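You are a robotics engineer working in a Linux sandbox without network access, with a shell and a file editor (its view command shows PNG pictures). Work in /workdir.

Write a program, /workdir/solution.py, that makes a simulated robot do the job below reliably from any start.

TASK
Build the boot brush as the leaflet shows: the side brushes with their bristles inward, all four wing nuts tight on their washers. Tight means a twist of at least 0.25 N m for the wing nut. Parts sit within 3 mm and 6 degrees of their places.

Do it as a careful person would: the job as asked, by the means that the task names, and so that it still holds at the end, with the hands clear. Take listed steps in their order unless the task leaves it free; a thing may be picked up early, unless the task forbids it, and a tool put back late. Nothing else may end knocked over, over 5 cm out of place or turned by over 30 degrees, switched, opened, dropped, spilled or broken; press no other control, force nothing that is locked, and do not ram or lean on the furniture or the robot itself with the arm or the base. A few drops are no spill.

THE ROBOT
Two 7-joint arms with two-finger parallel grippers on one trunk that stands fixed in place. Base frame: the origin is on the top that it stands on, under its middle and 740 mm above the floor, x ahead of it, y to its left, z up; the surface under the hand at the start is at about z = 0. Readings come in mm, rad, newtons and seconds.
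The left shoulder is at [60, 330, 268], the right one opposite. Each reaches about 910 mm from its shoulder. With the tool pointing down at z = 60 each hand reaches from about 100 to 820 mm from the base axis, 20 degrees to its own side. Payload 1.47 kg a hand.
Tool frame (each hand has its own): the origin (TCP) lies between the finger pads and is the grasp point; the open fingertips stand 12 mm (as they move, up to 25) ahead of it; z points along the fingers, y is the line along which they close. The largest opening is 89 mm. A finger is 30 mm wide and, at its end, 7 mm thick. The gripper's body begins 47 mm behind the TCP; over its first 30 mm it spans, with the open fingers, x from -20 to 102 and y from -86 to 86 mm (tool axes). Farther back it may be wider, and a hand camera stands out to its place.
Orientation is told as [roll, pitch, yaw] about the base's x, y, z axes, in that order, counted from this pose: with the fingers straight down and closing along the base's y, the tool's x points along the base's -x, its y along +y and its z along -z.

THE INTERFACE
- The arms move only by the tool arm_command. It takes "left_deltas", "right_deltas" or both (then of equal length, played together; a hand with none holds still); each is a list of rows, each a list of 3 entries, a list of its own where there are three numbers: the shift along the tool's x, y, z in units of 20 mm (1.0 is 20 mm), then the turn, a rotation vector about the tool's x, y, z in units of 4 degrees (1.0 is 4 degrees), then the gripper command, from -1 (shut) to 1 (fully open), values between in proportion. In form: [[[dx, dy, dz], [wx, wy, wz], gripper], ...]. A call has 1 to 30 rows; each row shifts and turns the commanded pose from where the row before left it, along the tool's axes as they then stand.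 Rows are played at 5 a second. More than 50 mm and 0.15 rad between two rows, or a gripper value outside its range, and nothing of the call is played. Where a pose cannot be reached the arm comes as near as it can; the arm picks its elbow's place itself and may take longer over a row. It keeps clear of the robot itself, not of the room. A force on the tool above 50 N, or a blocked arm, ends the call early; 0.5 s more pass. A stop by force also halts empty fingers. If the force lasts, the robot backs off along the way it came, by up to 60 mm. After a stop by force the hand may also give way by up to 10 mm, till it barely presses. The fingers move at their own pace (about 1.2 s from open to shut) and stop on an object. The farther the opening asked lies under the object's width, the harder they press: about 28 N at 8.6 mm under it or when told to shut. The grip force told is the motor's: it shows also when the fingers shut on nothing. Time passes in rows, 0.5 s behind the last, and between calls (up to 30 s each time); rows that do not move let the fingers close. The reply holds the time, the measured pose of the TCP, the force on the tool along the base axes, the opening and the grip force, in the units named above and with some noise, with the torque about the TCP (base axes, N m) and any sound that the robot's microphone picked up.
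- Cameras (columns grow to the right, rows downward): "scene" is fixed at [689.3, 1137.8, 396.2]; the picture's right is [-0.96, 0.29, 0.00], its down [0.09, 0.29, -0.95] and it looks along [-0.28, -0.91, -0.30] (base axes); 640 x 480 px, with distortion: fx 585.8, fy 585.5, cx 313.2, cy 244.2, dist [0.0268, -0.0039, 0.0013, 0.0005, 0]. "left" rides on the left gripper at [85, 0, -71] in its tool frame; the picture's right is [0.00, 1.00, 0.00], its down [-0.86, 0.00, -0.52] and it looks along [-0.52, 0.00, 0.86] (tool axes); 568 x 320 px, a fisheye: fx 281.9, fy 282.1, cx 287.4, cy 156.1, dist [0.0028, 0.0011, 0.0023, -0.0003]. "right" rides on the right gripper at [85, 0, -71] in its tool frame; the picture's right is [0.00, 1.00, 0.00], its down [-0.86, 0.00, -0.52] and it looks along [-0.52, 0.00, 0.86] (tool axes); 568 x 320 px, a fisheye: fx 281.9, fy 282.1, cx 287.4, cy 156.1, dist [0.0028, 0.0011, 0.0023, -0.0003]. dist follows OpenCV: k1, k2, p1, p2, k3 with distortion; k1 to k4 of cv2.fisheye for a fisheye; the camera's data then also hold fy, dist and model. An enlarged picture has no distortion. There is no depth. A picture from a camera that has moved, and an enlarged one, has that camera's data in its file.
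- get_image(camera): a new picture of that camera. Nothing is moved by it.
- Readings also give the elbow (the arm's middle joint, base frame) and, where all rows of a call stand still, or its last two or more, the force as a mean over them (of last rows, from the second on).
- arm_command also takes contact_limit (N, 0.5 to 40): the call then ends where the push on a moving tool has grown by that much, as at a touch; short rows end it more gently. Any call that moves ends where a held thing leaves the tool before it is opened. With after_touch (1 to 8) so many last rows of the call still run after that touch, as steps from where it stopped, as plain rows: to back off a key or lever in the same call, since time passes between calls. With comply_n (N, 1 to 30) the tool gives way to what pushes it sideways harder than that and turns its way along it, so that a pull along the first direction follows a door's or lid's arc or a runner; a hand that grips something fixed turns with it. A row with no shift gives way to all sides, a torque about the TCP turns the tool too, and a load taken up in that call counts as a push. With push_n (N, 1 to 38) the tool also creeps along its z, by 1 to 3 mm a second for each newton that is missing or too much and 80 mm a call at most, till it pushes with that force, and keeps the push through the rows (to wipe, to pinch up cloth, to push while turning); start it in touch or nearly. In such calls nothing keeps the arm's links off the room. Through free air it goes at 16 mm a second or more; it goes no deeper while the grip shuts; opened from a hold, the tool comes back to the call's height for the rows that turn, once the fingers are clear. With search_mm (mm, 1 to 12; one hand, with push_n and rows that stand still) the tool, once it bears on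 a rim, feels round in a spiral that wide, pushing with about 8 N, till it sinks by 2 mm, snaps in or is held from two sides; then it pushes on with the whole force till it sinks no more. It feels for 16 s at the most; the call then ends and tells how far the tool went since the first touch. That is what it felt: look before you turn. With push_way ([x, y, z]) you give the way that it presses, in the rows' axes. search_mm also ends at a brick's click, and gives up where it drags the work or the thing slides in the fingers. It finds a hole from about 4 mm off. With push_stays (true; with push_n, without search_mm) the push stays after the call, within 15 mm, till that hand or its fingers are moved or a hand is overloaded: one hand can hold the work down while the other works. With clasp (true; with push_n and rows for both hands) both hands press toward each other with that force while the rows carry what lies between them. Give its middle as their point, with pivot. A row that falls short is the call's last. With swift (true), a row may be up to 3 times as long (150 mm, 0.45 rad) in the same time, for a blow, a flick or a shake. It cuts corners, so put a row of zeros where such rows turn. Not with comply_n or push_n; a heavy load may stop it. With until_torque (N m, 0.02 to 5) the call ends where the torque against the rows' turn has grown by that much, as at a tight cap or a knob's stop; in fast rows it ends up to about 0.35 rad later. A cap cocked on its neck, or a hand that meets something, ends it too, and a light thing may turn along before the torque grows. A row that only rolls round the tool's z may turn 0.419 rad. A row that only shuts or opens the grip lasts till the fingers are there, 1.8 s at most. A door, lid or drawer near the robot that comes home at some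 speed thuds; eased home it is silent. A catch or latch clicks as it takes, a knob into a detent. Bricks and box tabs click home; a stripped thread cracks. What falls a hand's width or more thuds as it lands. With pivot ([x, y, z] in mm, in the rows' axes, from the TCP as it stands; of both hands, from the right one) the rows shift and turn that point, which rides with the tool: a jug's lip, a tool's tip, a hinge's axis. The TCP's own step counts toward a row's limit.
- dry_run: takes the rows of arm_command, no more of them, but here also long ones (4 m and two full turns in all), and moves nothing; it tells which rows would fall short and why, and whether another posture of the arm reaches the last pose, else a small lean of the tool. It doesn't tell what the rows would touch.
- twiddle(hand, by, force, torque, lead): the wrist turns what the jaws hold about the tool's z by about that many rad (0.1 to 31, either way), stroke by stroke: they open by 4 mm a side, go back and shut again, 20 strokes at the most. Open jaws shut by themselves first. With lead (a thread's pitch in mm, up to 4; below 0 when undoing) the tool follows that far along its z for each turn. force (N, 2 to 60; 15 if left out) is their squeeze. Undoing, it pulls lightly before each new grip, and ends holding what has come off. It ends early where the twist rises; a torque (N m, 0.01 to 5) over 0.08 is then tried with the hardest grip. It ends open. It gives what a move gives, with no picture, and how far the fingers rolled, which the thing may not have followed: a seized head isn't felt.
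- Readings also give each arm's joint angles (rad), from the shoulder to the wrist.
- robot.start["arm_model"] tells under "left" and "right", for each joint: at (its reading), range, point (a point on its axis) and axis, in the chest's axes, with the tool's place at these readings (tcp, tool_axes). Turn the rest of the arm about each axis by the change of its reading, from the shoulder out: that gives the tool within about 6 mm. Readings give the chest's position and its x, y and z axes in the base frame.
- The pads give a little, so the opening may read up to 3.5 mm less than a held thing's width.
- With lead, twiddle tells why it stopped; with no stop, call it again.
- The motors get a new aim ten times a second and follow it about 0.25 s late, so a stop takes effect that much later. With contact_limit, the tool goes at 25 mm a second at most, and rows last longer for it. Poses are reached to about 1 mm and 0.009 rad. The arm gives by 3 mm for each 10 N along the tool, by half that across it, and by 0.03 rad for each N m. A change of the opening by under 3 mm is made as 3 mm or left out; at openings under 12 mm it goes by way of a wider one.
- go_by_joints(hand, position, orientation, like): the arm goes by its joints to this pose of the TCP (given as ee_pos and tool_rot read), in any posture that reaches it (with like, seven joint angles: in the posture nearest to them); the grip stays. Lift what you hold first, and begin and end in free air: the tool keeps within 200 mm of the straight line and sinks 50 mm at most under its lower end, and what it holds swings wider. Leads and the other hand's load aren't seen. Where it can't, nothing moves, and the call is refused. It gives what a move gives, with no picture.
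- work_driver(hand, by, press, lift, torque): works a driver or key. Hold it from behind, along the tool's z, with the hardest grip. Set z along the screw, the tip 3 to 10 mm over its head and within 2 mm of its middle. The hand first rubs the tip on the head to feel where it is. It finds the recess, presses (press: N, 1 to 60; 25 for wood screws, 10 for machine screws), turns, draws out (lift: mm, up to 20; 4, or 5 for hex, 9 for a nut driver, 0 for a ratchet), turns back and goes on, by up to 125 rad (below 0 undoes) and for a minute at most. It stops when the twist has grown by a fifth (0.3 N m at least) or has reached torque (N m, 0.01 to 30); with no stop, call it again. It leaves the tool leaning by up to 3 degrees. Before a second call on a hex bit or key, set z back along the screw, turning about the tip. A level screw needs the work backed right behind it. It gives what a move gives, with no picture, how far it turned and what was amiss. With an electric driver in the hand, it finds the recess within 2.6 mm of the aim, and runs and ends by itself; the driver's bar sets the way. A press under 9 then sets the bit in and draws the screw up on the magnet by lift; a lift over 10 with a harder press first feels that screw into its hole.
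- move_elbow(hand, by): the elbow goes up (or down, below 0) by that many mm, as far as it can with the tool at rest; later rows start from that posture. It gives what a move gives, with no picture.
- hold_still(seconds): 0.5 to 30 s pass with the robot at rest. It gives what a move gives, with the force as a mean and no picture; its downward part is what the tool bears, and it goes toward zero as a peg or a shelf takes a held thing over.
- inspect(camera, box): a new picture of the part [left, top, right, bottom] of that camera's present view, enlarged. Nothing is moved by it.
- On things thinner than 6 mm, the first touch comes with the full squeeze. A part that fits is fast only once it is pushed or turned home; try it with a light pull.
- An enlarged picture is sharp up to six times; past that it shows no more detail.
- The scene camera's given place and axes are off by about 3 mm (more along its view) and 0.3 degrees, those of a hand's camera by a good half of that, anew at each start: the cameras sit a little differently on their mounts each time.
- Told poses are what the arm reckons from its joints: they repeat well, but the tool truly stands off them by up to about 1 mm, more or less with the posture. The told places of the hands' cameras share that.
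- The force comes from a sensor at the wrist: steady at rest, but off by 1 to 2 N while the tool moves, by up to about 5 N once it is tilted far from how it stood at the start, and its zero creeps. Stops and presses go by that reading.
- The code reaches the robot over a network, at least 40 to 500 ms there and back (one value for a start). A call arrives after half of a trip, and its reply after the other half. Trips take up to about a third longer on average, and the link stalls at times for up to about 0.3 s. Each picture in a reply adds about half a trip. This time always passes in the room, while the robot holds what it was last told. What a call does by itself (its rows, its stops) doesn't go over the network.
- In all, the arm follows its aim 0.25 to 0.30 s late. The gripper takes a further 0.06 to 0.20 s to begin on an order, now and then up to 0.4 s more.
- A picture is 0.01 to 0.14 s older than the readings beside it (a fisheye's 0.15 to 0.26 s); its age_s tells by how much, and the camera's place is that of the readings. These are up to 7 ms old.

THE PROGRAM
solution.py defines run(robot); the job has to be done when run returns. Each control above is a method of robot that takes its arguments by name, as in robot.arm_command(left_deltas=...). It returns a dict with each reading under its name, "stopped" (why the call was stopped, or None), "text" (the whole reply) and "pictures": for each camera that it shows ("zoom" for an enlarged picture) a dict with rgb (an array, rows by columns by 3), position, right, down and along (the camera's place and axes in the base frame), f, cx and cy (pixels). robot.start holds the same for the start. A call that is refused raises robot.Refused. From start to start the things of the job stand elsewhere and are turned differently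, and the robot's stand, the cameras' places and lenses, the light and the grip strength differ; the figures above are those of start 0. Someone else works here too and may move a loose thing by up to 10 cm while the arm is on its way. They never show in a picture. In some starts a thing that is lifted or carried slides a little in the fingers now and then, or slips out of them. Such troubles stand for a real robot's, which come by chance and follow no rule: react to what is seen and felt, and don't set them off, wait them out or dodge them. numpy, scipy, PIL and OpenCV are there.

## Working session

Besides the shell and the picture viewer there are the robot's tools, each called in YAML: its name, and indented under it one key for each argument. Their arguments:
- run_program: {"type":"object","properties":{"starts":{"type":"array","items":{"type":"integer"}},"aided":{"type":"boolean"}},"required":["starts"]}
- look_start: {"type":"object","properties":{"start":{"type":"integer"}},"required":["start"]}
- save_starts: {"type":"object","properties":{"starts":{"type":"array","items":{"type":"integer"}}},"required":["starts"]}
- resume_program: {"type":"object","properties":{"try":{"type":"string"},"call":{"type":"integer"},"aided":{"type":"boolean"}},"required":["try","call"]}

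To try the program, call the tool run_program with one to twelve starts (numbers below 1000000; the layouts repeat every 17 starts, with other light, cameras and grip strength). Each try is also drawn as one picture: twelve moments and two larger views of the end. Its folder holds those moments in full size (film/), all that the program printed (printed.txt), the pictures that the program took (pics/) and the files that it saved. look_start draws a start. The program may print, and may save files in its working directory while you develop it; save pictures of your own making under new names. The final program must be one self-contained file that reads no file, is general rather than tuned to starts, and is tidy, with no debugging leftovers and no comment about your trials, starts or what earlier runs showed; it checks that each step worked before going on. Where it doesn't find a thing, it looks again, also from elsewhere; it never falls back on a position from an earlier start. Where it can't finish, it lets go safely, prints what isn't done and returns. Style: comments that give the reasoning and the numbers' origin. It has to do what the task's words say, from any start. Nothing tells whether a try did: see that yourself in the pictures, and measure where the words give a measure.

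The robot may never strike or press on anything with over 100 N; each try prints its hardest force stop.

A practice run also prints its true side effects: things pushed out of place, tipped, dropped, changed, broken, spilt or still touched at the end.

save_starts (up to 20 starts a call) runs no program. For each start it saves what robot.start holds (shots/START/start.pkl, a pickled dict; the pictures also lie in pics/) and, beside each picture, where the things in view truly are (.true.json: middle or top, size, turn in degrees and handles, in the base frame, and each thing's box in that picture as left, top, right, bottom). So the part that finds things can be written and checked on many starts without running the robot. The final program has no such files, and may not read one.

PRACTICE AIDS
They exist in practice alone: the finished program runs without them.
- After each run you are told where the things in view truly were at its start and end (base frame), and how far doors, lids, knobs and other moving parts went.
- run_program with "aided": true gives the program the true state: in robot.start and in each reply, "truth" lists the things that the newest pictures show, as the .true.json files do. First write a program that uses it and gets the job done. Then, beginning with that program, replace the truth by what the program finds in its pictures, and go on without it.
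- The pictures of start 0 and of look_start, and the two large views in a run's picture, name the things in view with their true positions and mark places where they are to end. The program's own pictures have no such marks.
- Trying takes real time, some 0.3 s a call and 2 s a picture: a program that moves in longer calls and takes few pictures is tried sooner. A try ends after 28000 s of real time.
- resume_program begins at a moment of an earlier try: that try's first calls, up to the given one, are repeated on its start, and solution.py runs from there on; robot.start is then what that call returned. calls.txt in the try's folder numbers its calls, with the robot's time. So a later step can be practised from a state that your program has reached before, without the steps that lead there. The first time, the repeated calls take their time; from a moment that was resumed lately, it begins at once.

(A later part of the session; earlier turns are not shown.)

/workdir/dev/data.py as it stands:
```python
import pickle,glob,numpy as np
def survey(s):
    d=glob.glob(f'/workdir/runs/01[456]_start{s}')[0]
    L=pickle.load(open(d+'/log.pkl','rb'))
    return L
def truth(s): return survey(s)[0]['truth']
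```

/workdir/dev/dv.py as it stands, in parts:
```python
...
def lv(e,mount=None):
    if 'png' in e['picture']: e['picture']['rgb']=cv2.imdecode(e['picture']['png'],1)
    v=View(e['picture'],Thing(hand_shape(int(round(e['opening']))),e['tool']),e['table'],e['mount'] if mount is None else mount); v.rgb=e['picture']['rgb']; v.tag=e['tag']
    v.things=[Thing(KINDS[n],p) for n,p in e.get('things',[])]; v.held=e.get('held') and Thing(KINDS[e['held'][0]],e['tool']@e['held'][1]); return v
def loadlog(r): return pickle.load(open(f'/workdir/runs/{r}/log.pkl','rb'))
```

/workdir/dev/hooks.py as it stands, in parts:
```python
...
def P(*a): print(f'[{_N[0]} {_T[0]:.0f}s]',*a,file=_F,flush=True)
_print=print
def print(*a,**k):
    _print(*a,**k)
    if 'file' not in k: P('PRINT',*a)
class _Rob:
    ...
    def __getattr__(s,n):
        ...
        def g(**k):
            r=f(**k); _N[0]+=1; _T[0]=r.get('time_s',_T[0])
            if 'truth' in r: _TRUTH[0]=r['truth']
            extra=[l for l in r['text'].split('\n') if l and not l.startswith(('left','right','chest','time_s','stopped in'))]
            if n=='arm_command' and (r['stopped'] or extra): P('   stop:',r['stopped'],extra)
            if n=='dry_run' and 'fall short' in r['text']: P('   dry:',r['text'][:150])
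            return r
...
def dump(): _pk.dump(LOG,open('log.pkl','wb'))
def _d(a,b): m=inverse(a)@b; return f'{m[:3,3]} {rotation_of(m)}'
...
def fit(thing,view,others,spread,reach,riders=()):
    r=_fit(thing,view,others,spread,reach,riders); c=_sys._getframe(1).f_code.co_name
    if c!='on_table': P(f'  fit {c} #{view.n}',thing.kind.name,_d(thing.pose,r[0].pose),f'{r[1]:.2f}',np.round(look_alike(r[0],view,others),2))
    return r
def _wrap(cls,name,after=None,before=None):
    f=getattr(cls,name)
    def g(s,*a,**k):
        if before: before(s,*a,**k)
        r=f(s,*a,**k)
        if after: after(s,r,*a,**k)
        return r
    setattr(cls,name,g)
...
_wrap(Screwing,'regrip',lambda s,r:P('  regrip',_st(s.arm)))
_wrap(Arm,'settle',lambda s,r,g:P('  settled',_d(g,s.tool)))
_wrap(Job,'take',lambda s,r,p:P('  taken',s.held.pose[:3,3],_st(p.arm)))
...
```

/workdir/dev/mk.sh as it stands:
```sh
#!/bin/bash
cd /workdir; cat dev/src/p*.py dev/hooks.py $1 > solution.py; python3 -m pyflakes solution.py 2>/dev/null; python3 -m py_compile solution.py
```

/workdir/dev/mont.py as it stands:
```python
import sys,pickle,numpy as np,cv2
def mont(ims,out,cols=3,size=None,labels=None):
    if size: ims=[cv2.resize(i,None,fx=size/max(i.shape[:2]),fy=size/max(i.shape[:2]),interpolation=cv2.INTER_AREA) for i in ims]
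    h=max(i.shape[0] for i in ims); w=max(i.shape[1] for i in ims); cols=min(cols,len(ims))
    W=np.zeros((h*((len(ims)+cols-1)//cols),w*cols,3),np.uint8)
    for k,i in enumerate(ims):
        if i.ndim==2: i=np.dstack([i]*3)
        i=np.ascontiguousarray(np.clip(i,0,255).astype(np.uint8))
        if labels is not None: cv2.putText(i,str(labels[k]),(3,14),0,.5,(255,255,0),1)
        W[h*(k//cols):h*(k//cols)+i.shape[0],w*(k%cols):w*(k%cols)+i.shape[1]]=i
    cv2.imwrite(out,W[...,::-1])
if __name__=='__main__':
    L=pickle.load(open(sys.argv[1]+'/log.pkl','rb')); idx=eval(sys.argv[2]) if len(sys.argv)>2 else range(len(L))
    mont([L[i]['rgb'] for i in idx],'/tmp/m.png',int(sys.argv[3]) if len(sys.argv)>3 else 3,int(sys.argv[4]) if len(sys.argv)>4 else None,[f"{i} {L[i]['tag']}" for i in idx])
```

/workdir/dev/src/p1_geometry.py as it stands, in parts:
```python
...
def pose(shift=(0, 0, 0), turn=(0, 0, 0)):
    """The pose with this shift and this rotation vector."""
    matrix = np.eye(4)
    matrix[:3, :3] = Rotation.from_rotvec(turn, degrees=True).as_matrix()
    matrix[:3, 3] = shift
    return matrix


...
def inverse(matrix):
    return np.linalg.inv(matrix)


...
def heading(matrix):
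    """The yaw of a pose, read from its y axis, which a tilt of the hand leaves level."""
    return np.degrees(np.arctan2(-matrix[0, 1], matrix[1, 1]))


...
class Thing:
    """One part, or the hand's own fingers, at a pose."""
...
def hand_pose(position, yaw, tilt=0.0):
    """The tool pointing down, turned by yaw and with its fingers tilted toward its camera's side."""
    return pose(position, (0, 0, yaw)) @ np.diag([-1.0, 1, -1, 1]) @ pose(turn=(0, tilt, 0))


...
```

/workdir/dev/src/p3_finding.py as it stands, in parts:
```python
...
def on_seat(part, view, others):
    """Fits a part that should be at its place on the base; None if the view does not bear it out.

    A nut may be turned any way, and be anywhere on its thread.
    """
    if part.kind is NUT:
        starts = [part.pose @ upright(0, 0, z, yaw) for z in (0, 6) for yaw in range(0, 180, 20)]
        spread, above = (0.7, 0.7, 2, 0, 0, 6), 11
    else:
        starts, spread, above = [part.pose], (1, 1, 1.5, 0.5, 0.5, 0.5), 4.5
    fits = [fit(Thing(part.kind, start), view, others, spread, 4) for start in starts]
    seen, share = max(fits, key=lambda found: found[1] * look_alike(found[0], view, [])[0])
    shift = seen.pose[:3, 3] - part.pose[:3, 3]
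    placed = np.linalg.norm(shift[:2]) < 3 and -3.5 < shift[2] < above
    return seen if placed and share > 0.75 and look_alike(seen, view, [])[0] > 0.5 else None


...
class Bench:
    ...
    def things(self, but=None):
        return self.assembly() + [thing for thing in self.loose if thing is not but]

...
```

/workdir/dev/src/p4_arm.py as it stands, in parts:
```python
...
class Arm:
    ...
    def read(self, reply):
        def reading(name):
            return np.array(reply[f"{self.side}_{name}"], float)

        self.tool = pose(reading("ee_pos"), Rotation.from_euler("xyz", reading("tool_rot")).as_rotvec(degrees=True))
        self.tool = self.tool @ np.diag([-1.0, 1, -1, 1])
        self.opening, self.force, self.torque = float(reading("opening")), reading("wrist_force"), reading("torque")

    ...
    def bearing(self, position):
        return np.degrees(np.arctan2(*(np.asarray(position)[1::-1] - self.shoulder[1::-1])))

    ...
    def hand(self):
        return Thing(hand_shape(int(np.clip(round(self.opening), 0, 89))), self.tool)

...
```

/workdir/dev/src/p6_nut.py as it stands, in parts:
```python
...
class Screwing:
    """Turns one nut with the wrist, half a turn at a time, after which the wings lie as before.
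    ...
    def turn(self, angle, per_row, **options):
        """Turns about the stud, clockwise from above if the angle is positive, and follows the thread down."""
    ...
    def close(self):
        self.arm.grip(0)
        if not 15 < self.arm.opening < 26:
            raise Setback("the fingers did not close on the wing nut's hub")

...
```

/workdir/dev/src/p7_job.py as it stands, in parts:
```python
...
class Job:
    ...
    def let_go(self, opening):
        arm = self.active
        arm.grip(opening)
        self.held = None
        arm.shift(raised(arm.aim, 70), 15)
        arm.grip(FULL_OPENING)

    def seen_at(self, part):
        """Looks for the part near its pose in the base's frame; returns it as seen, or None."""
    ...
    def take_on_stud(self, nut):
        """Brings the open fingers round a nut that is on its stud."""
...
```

```bash
cd /workdir && sed -i 's/look_alike(seen, view, \[\])\[0\] > 0.5 else None/look_alike(seen, view, [])[0] > 0.4 else None/' dev/src/p3_finding.py && cat > /tmp/c.py <<'E'
exec(open('/workdir/dev/dv.py').read())
for r in ('020_start18',):
    L=loadlog(r); out=[]
    for i,e in enumerate(L):
        if e['tag']!='sight': continue
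        v=lv(e); k=v.held.kind; base=v.things[0]
        built=[x.on(inverse(base.pose)) for x in v.things[1:] if x.pose[2,3]>10]
        seat=min(dict(STEPS)[k],key=lambda s:np.linalg.norm((base.pose@s)[:2,3]-v.hand.pose[:2,3])); part=Thing(k,seat)
        oth=[o.on(base.pose) for o in built]+[v.held]
        seen=on_seat(part.on(base.pose),v,oth); out.append((i,k.name[:3],bool(seen)))
    print(out)
E
python3 /tmp/c.py
python3 - <<'E'
h=open('/workdir/dev/hooks.py').read()
h=h.replace("if c!='on_table':","if c not in('on_table','<listcomp>'):")
h=h.replace("_wrap(Arm,'settle'","""_wrap(Job,'seen_at',lambda s,r,p:P('  seen_at',p.kind.name,r and _d(p.pose,r.pose)))
_wrap(Job,'locate_base',lambda s,r:P('  base',s.bench.base.pose[:2,3],round(heading(s.bench.base.pose),1)))
_wrap(Arm,'settle'""",1)
h=h.replace("extra=[l for l in r['text'].split('\\n') if l and not l.startswith(('left','right','chest','time_s','stopped in'))]","extra=[l for l in r['text'].split('\\n') if l and not l.startswith(('left_','right_','left joints','right joints','chest','time_s','stopped in'))]")
h=h.replace("if n=='arm_command' and (r['stopped'] or extra): P('   stop:',r['stopped'],extra)","if n=='arm_command' and (r['stopped'] or extra): P('   stop:',(r['stopped'] or '')[:70],extra)")
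open('/workdir/dev/hooks.py','w').write(h)
E
cat > dev/x_undo.py <<'E'
_build=Job.build
def _b(s):
    _build(s); dump()
    s.use(s.arms[0]); a=s.active; out=[]
    for nut in [p for p in s.bench.built if p.kind is NUT][:2]:
        a.go(hand_pose(nut.on(s.bench.base.pose).middle+(0,0,90),a.bearing(nut.on(s.bench.base.pose).middle)+200))
        seen=s.seen_at(nut); s.take_on_stud(seen); w=Screwing(a); w.close(); T=[]
        for _ in range(15): w.turn(-3,3); T.append(round(float(a.torque[2]),2))
        P('UNDO',T); out.append(min(T)); s.let_go(WINGS_CLEAR)
    _print('undo torque',out)
Job.build=_b
E
dev/mk.sh dev/x_undo.py
```

```text
[(18, 'sol', False), (22, 'sol', False), (26, 'scr', False), (30, 'scr', False), (34, 'spa', False), (38, 'spa', False), (42, 'spa', False), (46, 'spa', False), (50, 'sid', False), (51, 'sid', False), (55, 'sid', False), (56, 'sid', False), (60, 'was', False), (64, 'was', False), (68, 'was', False), (72, 'was', False), (76, 'win', False), (80, 'win', False), (84, 'win', False), (85, 'win', False), (89, 'win', False)]
```

run_program:
  starts: [20,21,22,23,24,25,26,27]

```text
start 20: the program ran to its end; ended at 1007 s after 639 calls; force stops 0; side effects: none; picture: runs/023_start20/film.png
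truly, at the start (base frame, mm): boot brush base middle [407.0, 230.0, 66.0], turned -135.0 degrees; sole brush middle [501.0, 408.0, 22.0], turned -141.0 degrees; mud scraper middle [528.0, 499.0, 20.0], turned -124.0 degrees; side brush middle [690.0, 314.0, 25.0], turned 45.0 degrees; sole brush middle [240.0, 109.0, 22.0], turned -142.0 degrees; mud scraper middle [187.0, 48.0, 20.0], turned -135.0 degrees; side brush middle [288.0, -78.0, 25.0], turned 46.0 degrees; green spacer middle [588.0, 333.0, 18.0], turned -137.0 degrees; thick washer middle [489.0, 597.0, 4.0], turned -131.0 degrees; green spacer middle [609.0, 366.0, 18.0], turned -136.0 degrees; thick washer middle [571.0, 545.0, 4.0], turned -130.0 degrees; green spacer middle [338.0, 59.0, 18.0], turned -147.0 degrees; thick washer middle [124.0, 184.0, 4.0], turned -138.0 degrees; green spacer middle [413.0, 34.0, 18.0], turned -132.0 degrees; thick washer middle [97.0, 17.0, 4.0], turned -130.0 degrees; wing nut middle [601.0, 432.0, 11.0], turned -142.0 degrees
truly, at the end (base frame, mm): boot brush base middle [407.0, 230.0, 66.0], turned -135.0 degrees; sole brush middle [432.0, 256.0, 44.0], turned -135.0 degrees; mud scraper middle [477.0, 301.0, 42.0], turned -135.0 degrees; side brush middle [353.0, 285.0, 83.0], turned -135.0 degrees; sole brush middle [382.0, 205.0, 44.0], turned -135.0 degrees; mud scraper middle [336.0, 159.0, 42.0], turned -135.0 degrees; side brush middle [461.0, 175.0, 83.0], turned 45.0 degrees; green spacer middle [539.0, 232.0, 40.0], turned 138.0 degrees; thick washer middle [540.0, 232.0, 112.0], turned 169.0 degrees; green spacer middle [409.0, 363.0, 40.0], turned -94.0 degrees; thick washer middle [409.0, 362.0, 112.0], turned -130.0 degrees; green spacer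 middle [275.0, 227.0, 40.0], turned -168.0 degrees; thick washer middle [121.0, 189.0, 4.0], turned -139.0 degrees; green spacer middle [404.0, 98.0, 40.0], turned -136.0 degrees; thick washer middle [275.0, 228.0, 112.0], turned -116.0 degrees; wing nut middle [601.0, 432.0, 11.0], turned -142.0 degrees
Trying again: the fingers did not close on the scraper.
Trying again: no washer is in sight and in reach.
Trying again: the fingers did not close on the washer.
Trying again: the right arm fell short of its aim.
Trying again: the right arm fell short of its aim.
Trying again: the right arm fell short of its aim.
Trying again: the right arm fell short of its aim.
Trying again: the right arm fell short of its aim.
Trying again: the right arm fell short of its aim.
Stopped: the right arm fell short of its aim.
Stopped: the right arm fell short of its aim.
Not done: 1 x washer to fit, 4 x wing nut to fit, 4 x wing nut to tighten.

start 21: the program ran to its end; ended at 210 s after 140 calls; force stops 0; side effects: none; picture: runs/023_start21/film.png
truly, at the start (base frame, mm): boot brush base middle [383.0, 227.0, 66.0], turned -134.0 degrees; sole brush middle [471.0, 430.0, 22.0], turned -114.0 degrees; mud scraper middle [568.0, 449.0, 20.0], turned -134.0 degrees; side brush middle [731.0, 261.0, 25.0], turned 19.0 degrees; sole brush middle [238.0, 114.0, 22.0], turned -136.0 degrees; mud scraper middle [186.0, 64.0, 20.0], turned -132.0 degrees; side brush middle [357.0, -43.0, 25.0], turned 39.0 degrees; green spacer middle [592.0, 271.0, 18.0], turned -159.0 degrees; thick washer middle [575.0, 580.0, 4.0], turned -113.0 degrees; green spacer middle [648.0, 389.0, 18.0], turned -152.0 degrees; thick washer middle [645.0, 515.0, 4.0], turned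 -160.0 degrees; green spacer middle [313.0, 47.0, 18.0], turned -132.0 degrees; thick washer middle [137.0, 219.0, 4.0], turned -129.0 degrees; green spacer middle [257.0, -6.0, 18.0], turned -135.0 degrees; thick washer middle [92.0, 64.0, 4.0], turned -107.0 degrees; wing nut middle [654.0, 462.0, 11.0], turned -120.0 degrees
truly, at the end (base frame, mm): boot brush base middle [383.0, 227.0, 66.0], turned -134.0 degrees; sole brush middle [408.0, 253.0, 44.0], turned -135.0 degrees; mud scraper middle [568.0, 449.0, 20.0], turned -134.0 degrees; side brush middle [731.0, 261.0, 25.0], turned 19.0 degrees; sole brush middle [238.0, 114.0, 22.0], turned -136.0 degrees; mud scraper middle [186.0, 64.0, 20.0], turned -132.0 degrees; side brush middle [357.0, -43.0, 25.0], turned 39.0 degrees; green spacer middle [592.0, 271.0, 18.0], turned -159.0 degrees; thick washer middle [575.0, 580.0, 4.0], turned -113.0 degrees; green spacer middle [648.0, 389.0, 18.0], turned -152.0 degrees; thick washer middle [645.0, 515.0, 4.0], turned -160.0 degrees; green spacer middle [313.0, 47.0, 18.0], turned -132.0 degrees; thick washer middle [137.0, 219.0, 4.0], turned -129.0 degrees; green spacer middle [257.0, -6.0, 18.0], turned -135.0 degrees; thick washer middle [92.0, 64.0, 4.0], turned -107.0 degrees; wing nut middle [654.0, 462.0, 11.0], turned -120.0 degrees
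Trying again: the fingers met something on the way down to the sole brush.
Trying again: no sole brush is in sight and in reach.
Trying again: no sole brush is in sight and in reach.
Trying again: no sole brush is in sight and in reach.
Trying again: no sole brush is in sight and in reach.
Trying again: no sole brush is in sight and in reach.
Trying again: no sole brush is in sight and in reach.
Trying again: no sole brush is in sight and in reach.
Stopped: no sole brush is in sight and in reach.
Not done: 1 x sole brush to fit, 2 x scraper to fit, 4 x spacer to fit, 2 x side brush to fit, 4 x washer to fit, 4 x wing nut to fit, 4 x wing nut to tighten.

start 22: the program ran to its end; ended at 1600 s after 1010 calls; force stops 0; side effects: none; picture: runs/023_start22/film.png
truly, at the start (base frame, mm): boot brush base middle [389.0, 248.0, 66.0], turned -140.0 degrees; sole brush middle [498.0, 421.0, 22.0], turned -134.0 degrees; mud scraper middle [569.0, 449.0, 20.0], turned -130.0 degrees; side brush middle [724.0, 301.0, 25.0], turned 38.0 degrees; sole brush middle [203.0, 141.0, 22.0], turned -139.0 degrees; mud scraper middle [190.0, 66.0, 20.0], turned -137.0 degrees; side brush middle [321.0, -72.0, 25.0], turned 51.0 degrees; green spacer middle [593.0, 326.0, 18.0], turned -131.0 degrees; thick washer middle [570.0, 559.0, 4.0], turned -131.0 degrees; green spacer middle [633.0, 364.0, 18.0], turned -156.0 degrees; thick washer middle [611.0, 510.0, 4.0], turned -118.0 degrees; green spacer middle [502.0, 54.0, 18.0], turned -169.0 degrees; thick washer middle [97.0, 127.0, 4.0], turned -111.0 degrees; green spacer middle [309.0, 78.0, 18.0], turned -108.0 degrees; thick washer middle [116.0, 39.0, 4.0], turned -156.0 degrees; wing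 nut middle [683.0, 495.0, 11.0], turned -158.0 degrees
truly, at the end (base frame, mm): boot brush base middle [389.0, 248.0, 66.0], turned -140.0 degrees; sole brush middle [417.0, 271.0, 44.0], turned 39.0 degrees; mud scraper middle [467.0, 311.0, 42.0], turned -141.0 degrees; side brush middle [339.0, 308.0, 83.0], turned -140.0 degrees; sole brush middle [362.0, 225.0, 44.0], turned 39.0 degrees; mud scraper middle [312.0, 184.0, 42.0], turned -141.0 degrees; side brush middle [438.0, 188.0, 83.0], turned 39.0 degrees; green spacer middle [522.0, 237.0, 40.0], turned 172.0 degrees; thick washer middle [522.0, 237.0, 112.0], turned 163.0 degrees; green spacer middle [405.0, 379.0, 40.0], turned -119.0 degrees; thick washer middle [404.0, 380.0, 112.0], turned -109.0 degrees; green spacer middle [258.0, 259.0, 40.0], turned -176.0 degrees; thick washer middle [257.0, 259.0, 112.0], turned -25.0 degrees; green spacer middle [375.0, 116.0, 40.0], turned -148.0 degrees; thick washer middle [375.0, 116.0, 112.0], turned -116.0 degrees; wing nut middle [404.0, 379.0, 127.0], turned -81.0 degrees
Trying again: the left arm stopped: stopped in row 5 (left hand): the held thing left the tool; the commanded pose is now the measured one.
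Trying again: the right arm fell short of its aim.
Trying again: the right arm fell short of its aim.
undo torque [-0.35, -0.54]
The boot brush is built and its wing nuts are tight.

start 23: the program ran to its end; ended at 670 s after 478 calls; force stops 0; side effects: none; picture: runs/023_start23/film.png
truly, at the start (base frame, mm): boot brush base middle [373.0, 255.0, 66.0], turned -131.0 degrees; sole brush middle [504.0, 412.0, 22.0], turned -140.0 degrees; mud scraper middle [541.0, 484.0, 20.0], turned -137.0 degrees; side brush middle [734.0, 287.0, 25.0], turned 37.0 degrees; sole brush middle [237.0, 111.0, 22.0], turned -130.0 degrees; mud scraper middle [156.0, 90.0, 20.0], turned -135.0 degrees; side brush middle [375.0, -28.0, 25.0], turned 52.0 degrees; green spacer middle [559.0, 221.0, 18.0], turned -119.0 degrees; thick washer middle [463.0, 580.0, 4.0], turned -148.0 degrees; green spacer middle [626.0, 301.0, 18.0], turned -145.0 degrees; thick washer middle [531.0, 558.0, 4.0], turned -118.0 degrees; green spacer middle [341.0, 43.0, 18.0], turned -140.0 degrees; thick washer middle [45.0, 121.0, 4.0], turned -112.0 degrees; green spacer middle [299.0, 23.0, 18.0], turned -127.0 degrees; thick washer middle [157.0, -34.0, 4.0], turned -130.0 degrees; wing nut middle [657.0, 439.0, 11.0], turned -150.0 degrees
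truly, at the end (base frame, mm): boot brush base middle [373.0, 255.0, 66.0], turned -131.0 degrees; sole brush middle [397.0, 282.0, 44.0], turned -131.0 degrees; mud scraper middle [439.0, 331.0, 42.0], turned -131.0 degrees; side brush middle [315.0, 305.0, 83.0], turned -131.0 degrees; sole brush middle [350.0, 228.0, 44.0], turned -131.0 degrees; mud scraper middle [308.0, 179.0, 42.0], turned -131.0 degrees; side brush middle [432.0, 205.0, 83.0], turned 49.0 degrees; green spacer middle [504.0, 267.0, 40.0], turned -153.0 degrees; thick washer middle [366.0, 387.0, 112.0], turned -144.0 degrees; green spacer middle [365.0, 386.0, 40.0], turned -94.0 degrees; thick washer middle [531.0, 558.0, 4.0], turned -118.0 degrees; green spacer middle [381.0, 123.0, 40.0], turned -91.0 degrees; thick washer middle [45.0, 121.0, 4.0], turned -112.0 degrees; green spacer middle [242.0, 243.0, 40.0], turned -134.0 degrees; thick washer middle [380.0, 123.0, 112.0], turned -140.0 degrees; wing nut middle [657.0, 439.0, 11.0], turned -150.0 degrees
Trying again: the right arm fell short of its aim.
Trying again: the right arm fell short of its aim.
Trying again: the right arm fell short of its aim.
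Trying again: the right arm fell short of its aim.
Trying again: the right arm fell short of its aim.
Trying again: the right arm fell short of its aim.
Trying again: the right arm fell short of its aim.
Trying again: the right arm fell short of its aim.
Stopped: the right arm fell short of its aim.
Stopped: the right arm fell short of its aim.
Not done: 2 x washer to fit, 4 x wing nut to fit, 4 x wing nut to tighten.

start 24: the program ran to its end; ended at 721 s after 468 calls; force stops 0; side effects: none; picture: runs/023_start24/film.png
truly, at the start (base frame, mm): boot brush base middle [382.0, 247.0, 66.0], turned -135.0 degrees; sole brush middle [517.0, 390.0, 22.0], turned -146.0 degrees; mud scraper middle [543.0, 475.0, 20.0], turned -130.0 degrees; side brush middle [673.0, 306.0, 25.0], turned 47.0 degrees; sole brush middle [223.0, 131.0, 22.0], turned -126.0 degrees; mud scraper middle [159.0, 80.0, 20.0], turned -137.0 degrees; side brush middle [337.0, -38.0, 25.0], turned 44.0 degrees; green spacer middle [592.0, 318.0, 18.0], turned -127.0 degrees; thick washer middle [497.0, 571.0, 4.0], turned -121.0 degrees; green spacer middle [638.0, 382.0, 18.0], turned -144.0 degrees; thick washer middle [613.0, 520.0, 4.0], turned -141.0 degrees; green spacer middle [433.0, 97.0, 18.0], turned -150.0 degrees; thick washer middle [79.0, 86.0, 4.0], turned -129.0 degrees; green spacer middle [267.0, 32.0, 18.0], turned -132.0 degrees; thick washer middle [188.0, -11.0, 4.0], turned -140.0 degrees; wing nut middle [675.0, 460.0, 11.0], turned -142.0 degrees
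truly, at the end (base frame, mm): boot brush base middle [382.0, 247.0, 66.0], turned -135.0 degrees; sole brush middle [408.0, 272.0, 44.0], turned -135.0 degrees; mud scraper middle [453.0, 317.0, 42.0], turned -135.0 degrees; side brush middle [437.0, 192.0, 83.0], turned 45.0 degrees; sole brush middle [357.0, 221.0, 44.0], turned -135.0 degrees; mud scraper middle [312.0, 176.0, 42.0], turned -135.0 degrees; side brush middle [328.0, 302.0, 83.0], turned -135.0 degrees; green spacer middle [515.0, 248.0, 40.0], turned -158.0 degrees; thick washer middle [385.0, 379.0, 112.0], turned -107.0 degrees; green spacer middle [385.0, 379.0, 40.0], turned -95.0 degrees; thick washer middle [613.0, 520.0, 4.0], turned -141.0 degrees; green spacer middle [380.0, 114.0, 40.0], turned 112.0 degrees; thick washer middle [80.0, 87.0, 4.0], turned -129.0 degrees; green spacer middle [250.0, 245.0, 40.0], turned -137.0 degrees; thick washer middle [380.0, 114.0, 112.0], turned -96.0 degrees; wing nut middle [675.0, 460.0, 11.0], turned -142.0 degrees
Trying again: the right arm fell short of its aim.
Trying again: the right arm fell short of its aim.
Trying again: the right arm fell short of its aim.
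Trying again: the right arm fell short of its aim.
Trying again: the right arm fell short of its aim.
Trying again: the right arm fell short of its aim.
Trying again: the right arm fell short of its aim.
Trying again: the right arm fell short of its aim.
Stopped: the right arm fell short of its aim.
Stopped: the right arm fell short of its aim.
Not done: 2 x washer to fit, 4 x wing nut to fit, 4 x wing nut to tighten.

start 25: the program ran to its end; ended at 749 s after 582 calls; force stops 0; side effects: none; picture: runs/023_start25/film.png
truly, at the start (base frame, mm): boot brush base middle [390.0, 255.0, 66.0], turned -131.0 degrees; sole brush middle [502.0, 422.0, 22.0], turned -128.0 degrees; mud scraper middle [569.0, 463.0, 20.0], turned -141.0 degrees; side brush middle [690.0, 314.0, 25.0], turned 45.0 degrees; sole brush middle [237.0, 117.0, 22.0], turned -143.0 degrees; mud scraper middle [185.0, 51.0, 20.0], turned -136.0 degrees; side brush middle [301.0, -63.0, 25.0], turned 45.0 degrees; green spacer middle [570.0, 352.0, 18.0], turned -134.0 degrees; thick washer middle [598.0, 570.0, 4.0], turned -166.0 degrees; green spacer middle [644.0, 371.0, 18.0], turned -158.0 degrees; thick washer middle [608.0, 330.0, 4.0], turned -112.0 degrees; green spacer middle [309.0, 50.0, 18.0], turned -128.0 degrees; thick washer middle [143.0, 184.0, 4.0], turned -115.0 degrees; green spacer middle [283.0, 7.0, 18.0], turned -135.0 degrees; thick washer middle [70.0, 79.0, 4.0], turned -160.0 degrees; wing nut middle [683.0, 497.0, 11.0], turned -115.0 degrees
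truly, at the end (base frame, mm): boot brush base middle [390.0, 255.0, 66.0], turned -131.0 degrees; sole brush middle [414.0, 282.0, 44.0], turned 49.0 degrees; mud scraper middle [456.0, 330.0, 42.0], turned -131.0 degrees; side brush middle [332.0, 306.0, 83.0], turned -131.0 degrees; sole brush middle [366.0, 227.0, 44.0], turned -131.0 degrees; mud scraper middle [324.0, 179.0, 42.0], turned -131.0 degrees; side brush middle [447.0, 204.0, 83.0], turned 49.0 degrees; green spacer middle [522.0, 265.0, 40.0], turned 174.0 degrees; thick washer middle [384.0, 387.0, 112.0], turned -162.0 degrees; green spacer middle [383.0, 386.0, 40.0], turned -138.0 degrees; thick washer middle [522.0, 265.0, 112.0], turned -136.0 degrees; green spacer middle [396.0, 123.0, 40.0], turned -125.0 degrees; thick washer middle [147.0, 184.0, 4.0], turned -113.0 degrees; green spacer middle [258.0, 244.0, 40.0], turned 157.0 degrees; thick washer middle [70.0, 80.0, 4.0], turned -161.0 degrees; wing nut middle [683.0, 497.0, 11.0], turned -115.0 degrees
Trying again: the fingers met something on the way down to the sole brush.
Trying again: the left arm stopped: stopped in row 5 (left hand): the held thing left the tool; the commanded pose is now the measured one.
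Trying again: the right arm fell short of its aim.
Trying again: the fingers did not close on the washer.
Trying again: the right arm fell short of its aim.
Trying again: the right arm fell short of its aim.
Trying again: the right arm fell short of its aim.
Trying again: the right arm fell short of its aim.
Trying again: the right arm fell short of its aim.
Trying again: the right arm fell short of its aim.
Stopped: the right arm fell short of its aim.
Stopped: the right arm fell short of its aim.
Not done: 2 x washer to fit, 4 x wing nut to fit, 4 x wing nut to tighten.

start 26: the program ran to its end; ended at 264 s after 182 calls; force stops 0; side effects: none; picture: runs/023_start26/film.png
truly, at the start (base frame, mm): boot brush base middle [393.0, 238.0, 66.0], turned -134.0 degrees; sole brush middle [507.0, 414.0, 22.0], turned -129.0 degrees; mud scraper middle [583.0, 442.0, 20.0], turned -131.0 degrees; side brush middle [733.0, 289.0, 25.0], turned 50.0 degrees; sole brush middle [182.0, 194.0, 22.0], turned -136.0 degrees; mud scraper middle [142.0, 120.0, 20.0], turned -138.0 degrees; side brush middle [322.0, -53.0, 25.0], turned 45.0 degrees; green spacer middle [615.0, 300.0, 18.0], turned -110.0 degrees; thick washer middle [620.0, 555.0, 4.0], turned -103.0 degrees; green spacer middle [653.0, 345.0, 18.0], turned -132.0 degrees; thick washer middle [513.0, 506.0, 4.0], turned -136.0 degrees; green spacer middle [302.0, 77.0, 18.0], turned -136.0 degrees; thick washer middle [25.0, 166.0, 4.0], turned -143.0 degrees; green spacer middle [232.0, 58.0, 18.0], turned -109.0 degrees; thick washer middle [74.0, 48.0, 4.0], turned -136.0 degrees; wing nut middle [651.0, 470.0, 11.0], turned -127.0 degrees
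truly, at the end (base frame, mm): boot brush base middle [393.0, 238.0, 66.0], turned -134.0 degrees; sole brush middle [418.0, 265.0, 44.0], turned 46.0 degrees; mud scraper middle [583.0, 442.0, 20.0], turned -131.0 degrees; side brush middle [733.0, 289.0, 25.0], turned 50.0 degrees; sole brush middle [182.0, 194.0, 22.0], turned -136.0 degrees; mud scraper middle [142.0, 120.0, 20.0], turned -138.0 degrees; side brush middle [322.0, -53.0, 25.0], turned 45.0 degrees; green spacer middle [615.0, 300.0, 18.0], turned -110.0 degrees; thick washer middle [620.0, 555.0, 4.0], turned -103.0 degrees; green spacer middle [653.0, 345.0, 18.0], turned -132.0 degrees; thick washer middle [513.0, 506.0, 4.0], turned -136.0 degrees; green spacer middle [302.0, 77.0, 18.0], turned -136.0 degrees; thick washer middle [25.0, 166.0, 4.0], turned -143.0 degrees; green spacer middle [232.0, 58.0, 18.0], turned -109.0 degrees; thick washer middle [74.0, 48.0, 4.0], turned -136.0 degrees; wing nut middle [651.0, 470.0, 11.0], turned -127.0 degrees
Trying again: the left arm stopped: stopped in row 5 (left hand): the held thing left the tool; the commanded pose is now the measured one.
Trying again: no sole brush is in sight and in reach.
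Trying again: no sole brush is in sight and in reach.
Trying again: no sole brush is in sight and in reach.
Trying again: no sole brush is in sight and in reach.
Trying again: no sole brush is in sight and in reach.
Trying again: no sole brush is in sight and in reach.
Trying again: no sole brush is in sight and in reach.
Stopped: no sole brush is in sight and in reach.
Not done: 1 x sole brush to fit, 2 x scraper to fit, 4 x spacer to fit, 2 x side brush to fit, 4 x washer to fit, 4 x wing nut to fit, 4 x wing nut to tighten.

start 27: the program ran to its end; ended at 1013 s after 645 calls; force stops 0; side effects: none; picture: runs/023_start27/film.png
truly, at the start (base frame, mm): boot brush base middle [382.0, 253.0, 66.0], turned -126.0 degrees; sole brush middle [526.0, 401.0, 22.0], turned -130.0 degrees; mud scraper middle [578.0, 445.0, 20.0], turned -135.0 degrees; side brush middle [743.0, 303.0, 25.0], turned 57.0 degrees; sole brush middle [241.0, 117.0, 22.0], turned -137.0 degrees; mud scraper middle [139.0, 102.0, 20.0], turned -133.0 degrees; side brush middle [322.0, -53.0, 25.0], turned 45.0 degrees; green spacer middle [617.0, 313.0, 18.0], turned -126.0 degrees; thick washer middle [482.0, 549.0, 4.0], turned -142.0 degrees; green spacer middle [627.0, 219.0, 18.0], turned -127.0 degrees; thick washer middle [582.0, 535.0, 4.0], turned -112.0 degrees; green spacer middle [335.0, 41.0, 18.0], turned -120.0 degrees; thick washer middle [35.0, 149.0, 4.0], turned -97.0 degrees; green spacer middle [307.0, 9.0, 18.0], turned -136.0 degrees; thick washer middle [236.0, 34.0, 4.0], turned -126.0 degrees; wing nut middle [716.0, 385.0, 11.0], turned -145.0 degrees
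truly, at the end (base frame, mm): boot brush base middle [382.0, 253.0, 66.0], turned -126.0 degrees; sole brush middle [404.0, 282.0, 44.0], turned -126.0 degrees; mud scraper middle [441.0, 334.0, 42.0], turned -127.0 degrees; side brush middle [320.0, 299.0, 83.0], turned -126.0 degrees; sole brush middle [361.0, 224.0, 44.0], turned -126.0 degrees; mud scraper middle [323.0, 172.0, 42.0], turned -126.0 degrees; side brush middle [444.0, 207.0, 83.0], turned 54.0 degrees; green spacer middle [512.0, 275.0, 40.0], turned -167.0 degrees; thick washer middle [364.0, 385.0, 112.0], turned -133.0 degrees; green spacer middle [364.0, 384.0, 40.0], turned -56.0 degrees; thick washer middle [513.0, 275.0, 112.0], turned -148.0 degrees; green spacer middle [400.0, 122.0, 40.0], turned -21.0 degrees; thick washer middle [28.0, 150.0, 4.0], turned -94.0 degrees; green spacer middle [251.0, 230.0, 40.0], turned 146.0 degrees; thick washer middle [401.0, 122.0, 112.0], turned -103.0 degrees; wing nut middle [716.0, 385.0, 11.0], turned -145.0 degrees
Trying again: the spacer is not seen in the hand as it was taken.
Trying again: the right arm fell short of its aim.
Trying again: the right arm stopped: stopped in row 24 (right hand): the arm was blocked; the commanded pose is now the measured one.
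Trying again: the fingers did not close on the washer.
Trying again: the right arm fell short of its aim.
Trying again: the right arm fell short of its aim.
Trying again: the right arm fell short of its aim.
Trying again: the right arm fell short of its aim.
Trying again: the right arm fell short of its aim.
Stopped: the right arm fell short of its aim.
Stopped: the right arm fell short of its aim.
Not done: 1 x washer to fit, 4 x wing nut to fit, 4 x wing nut to tighten.
```

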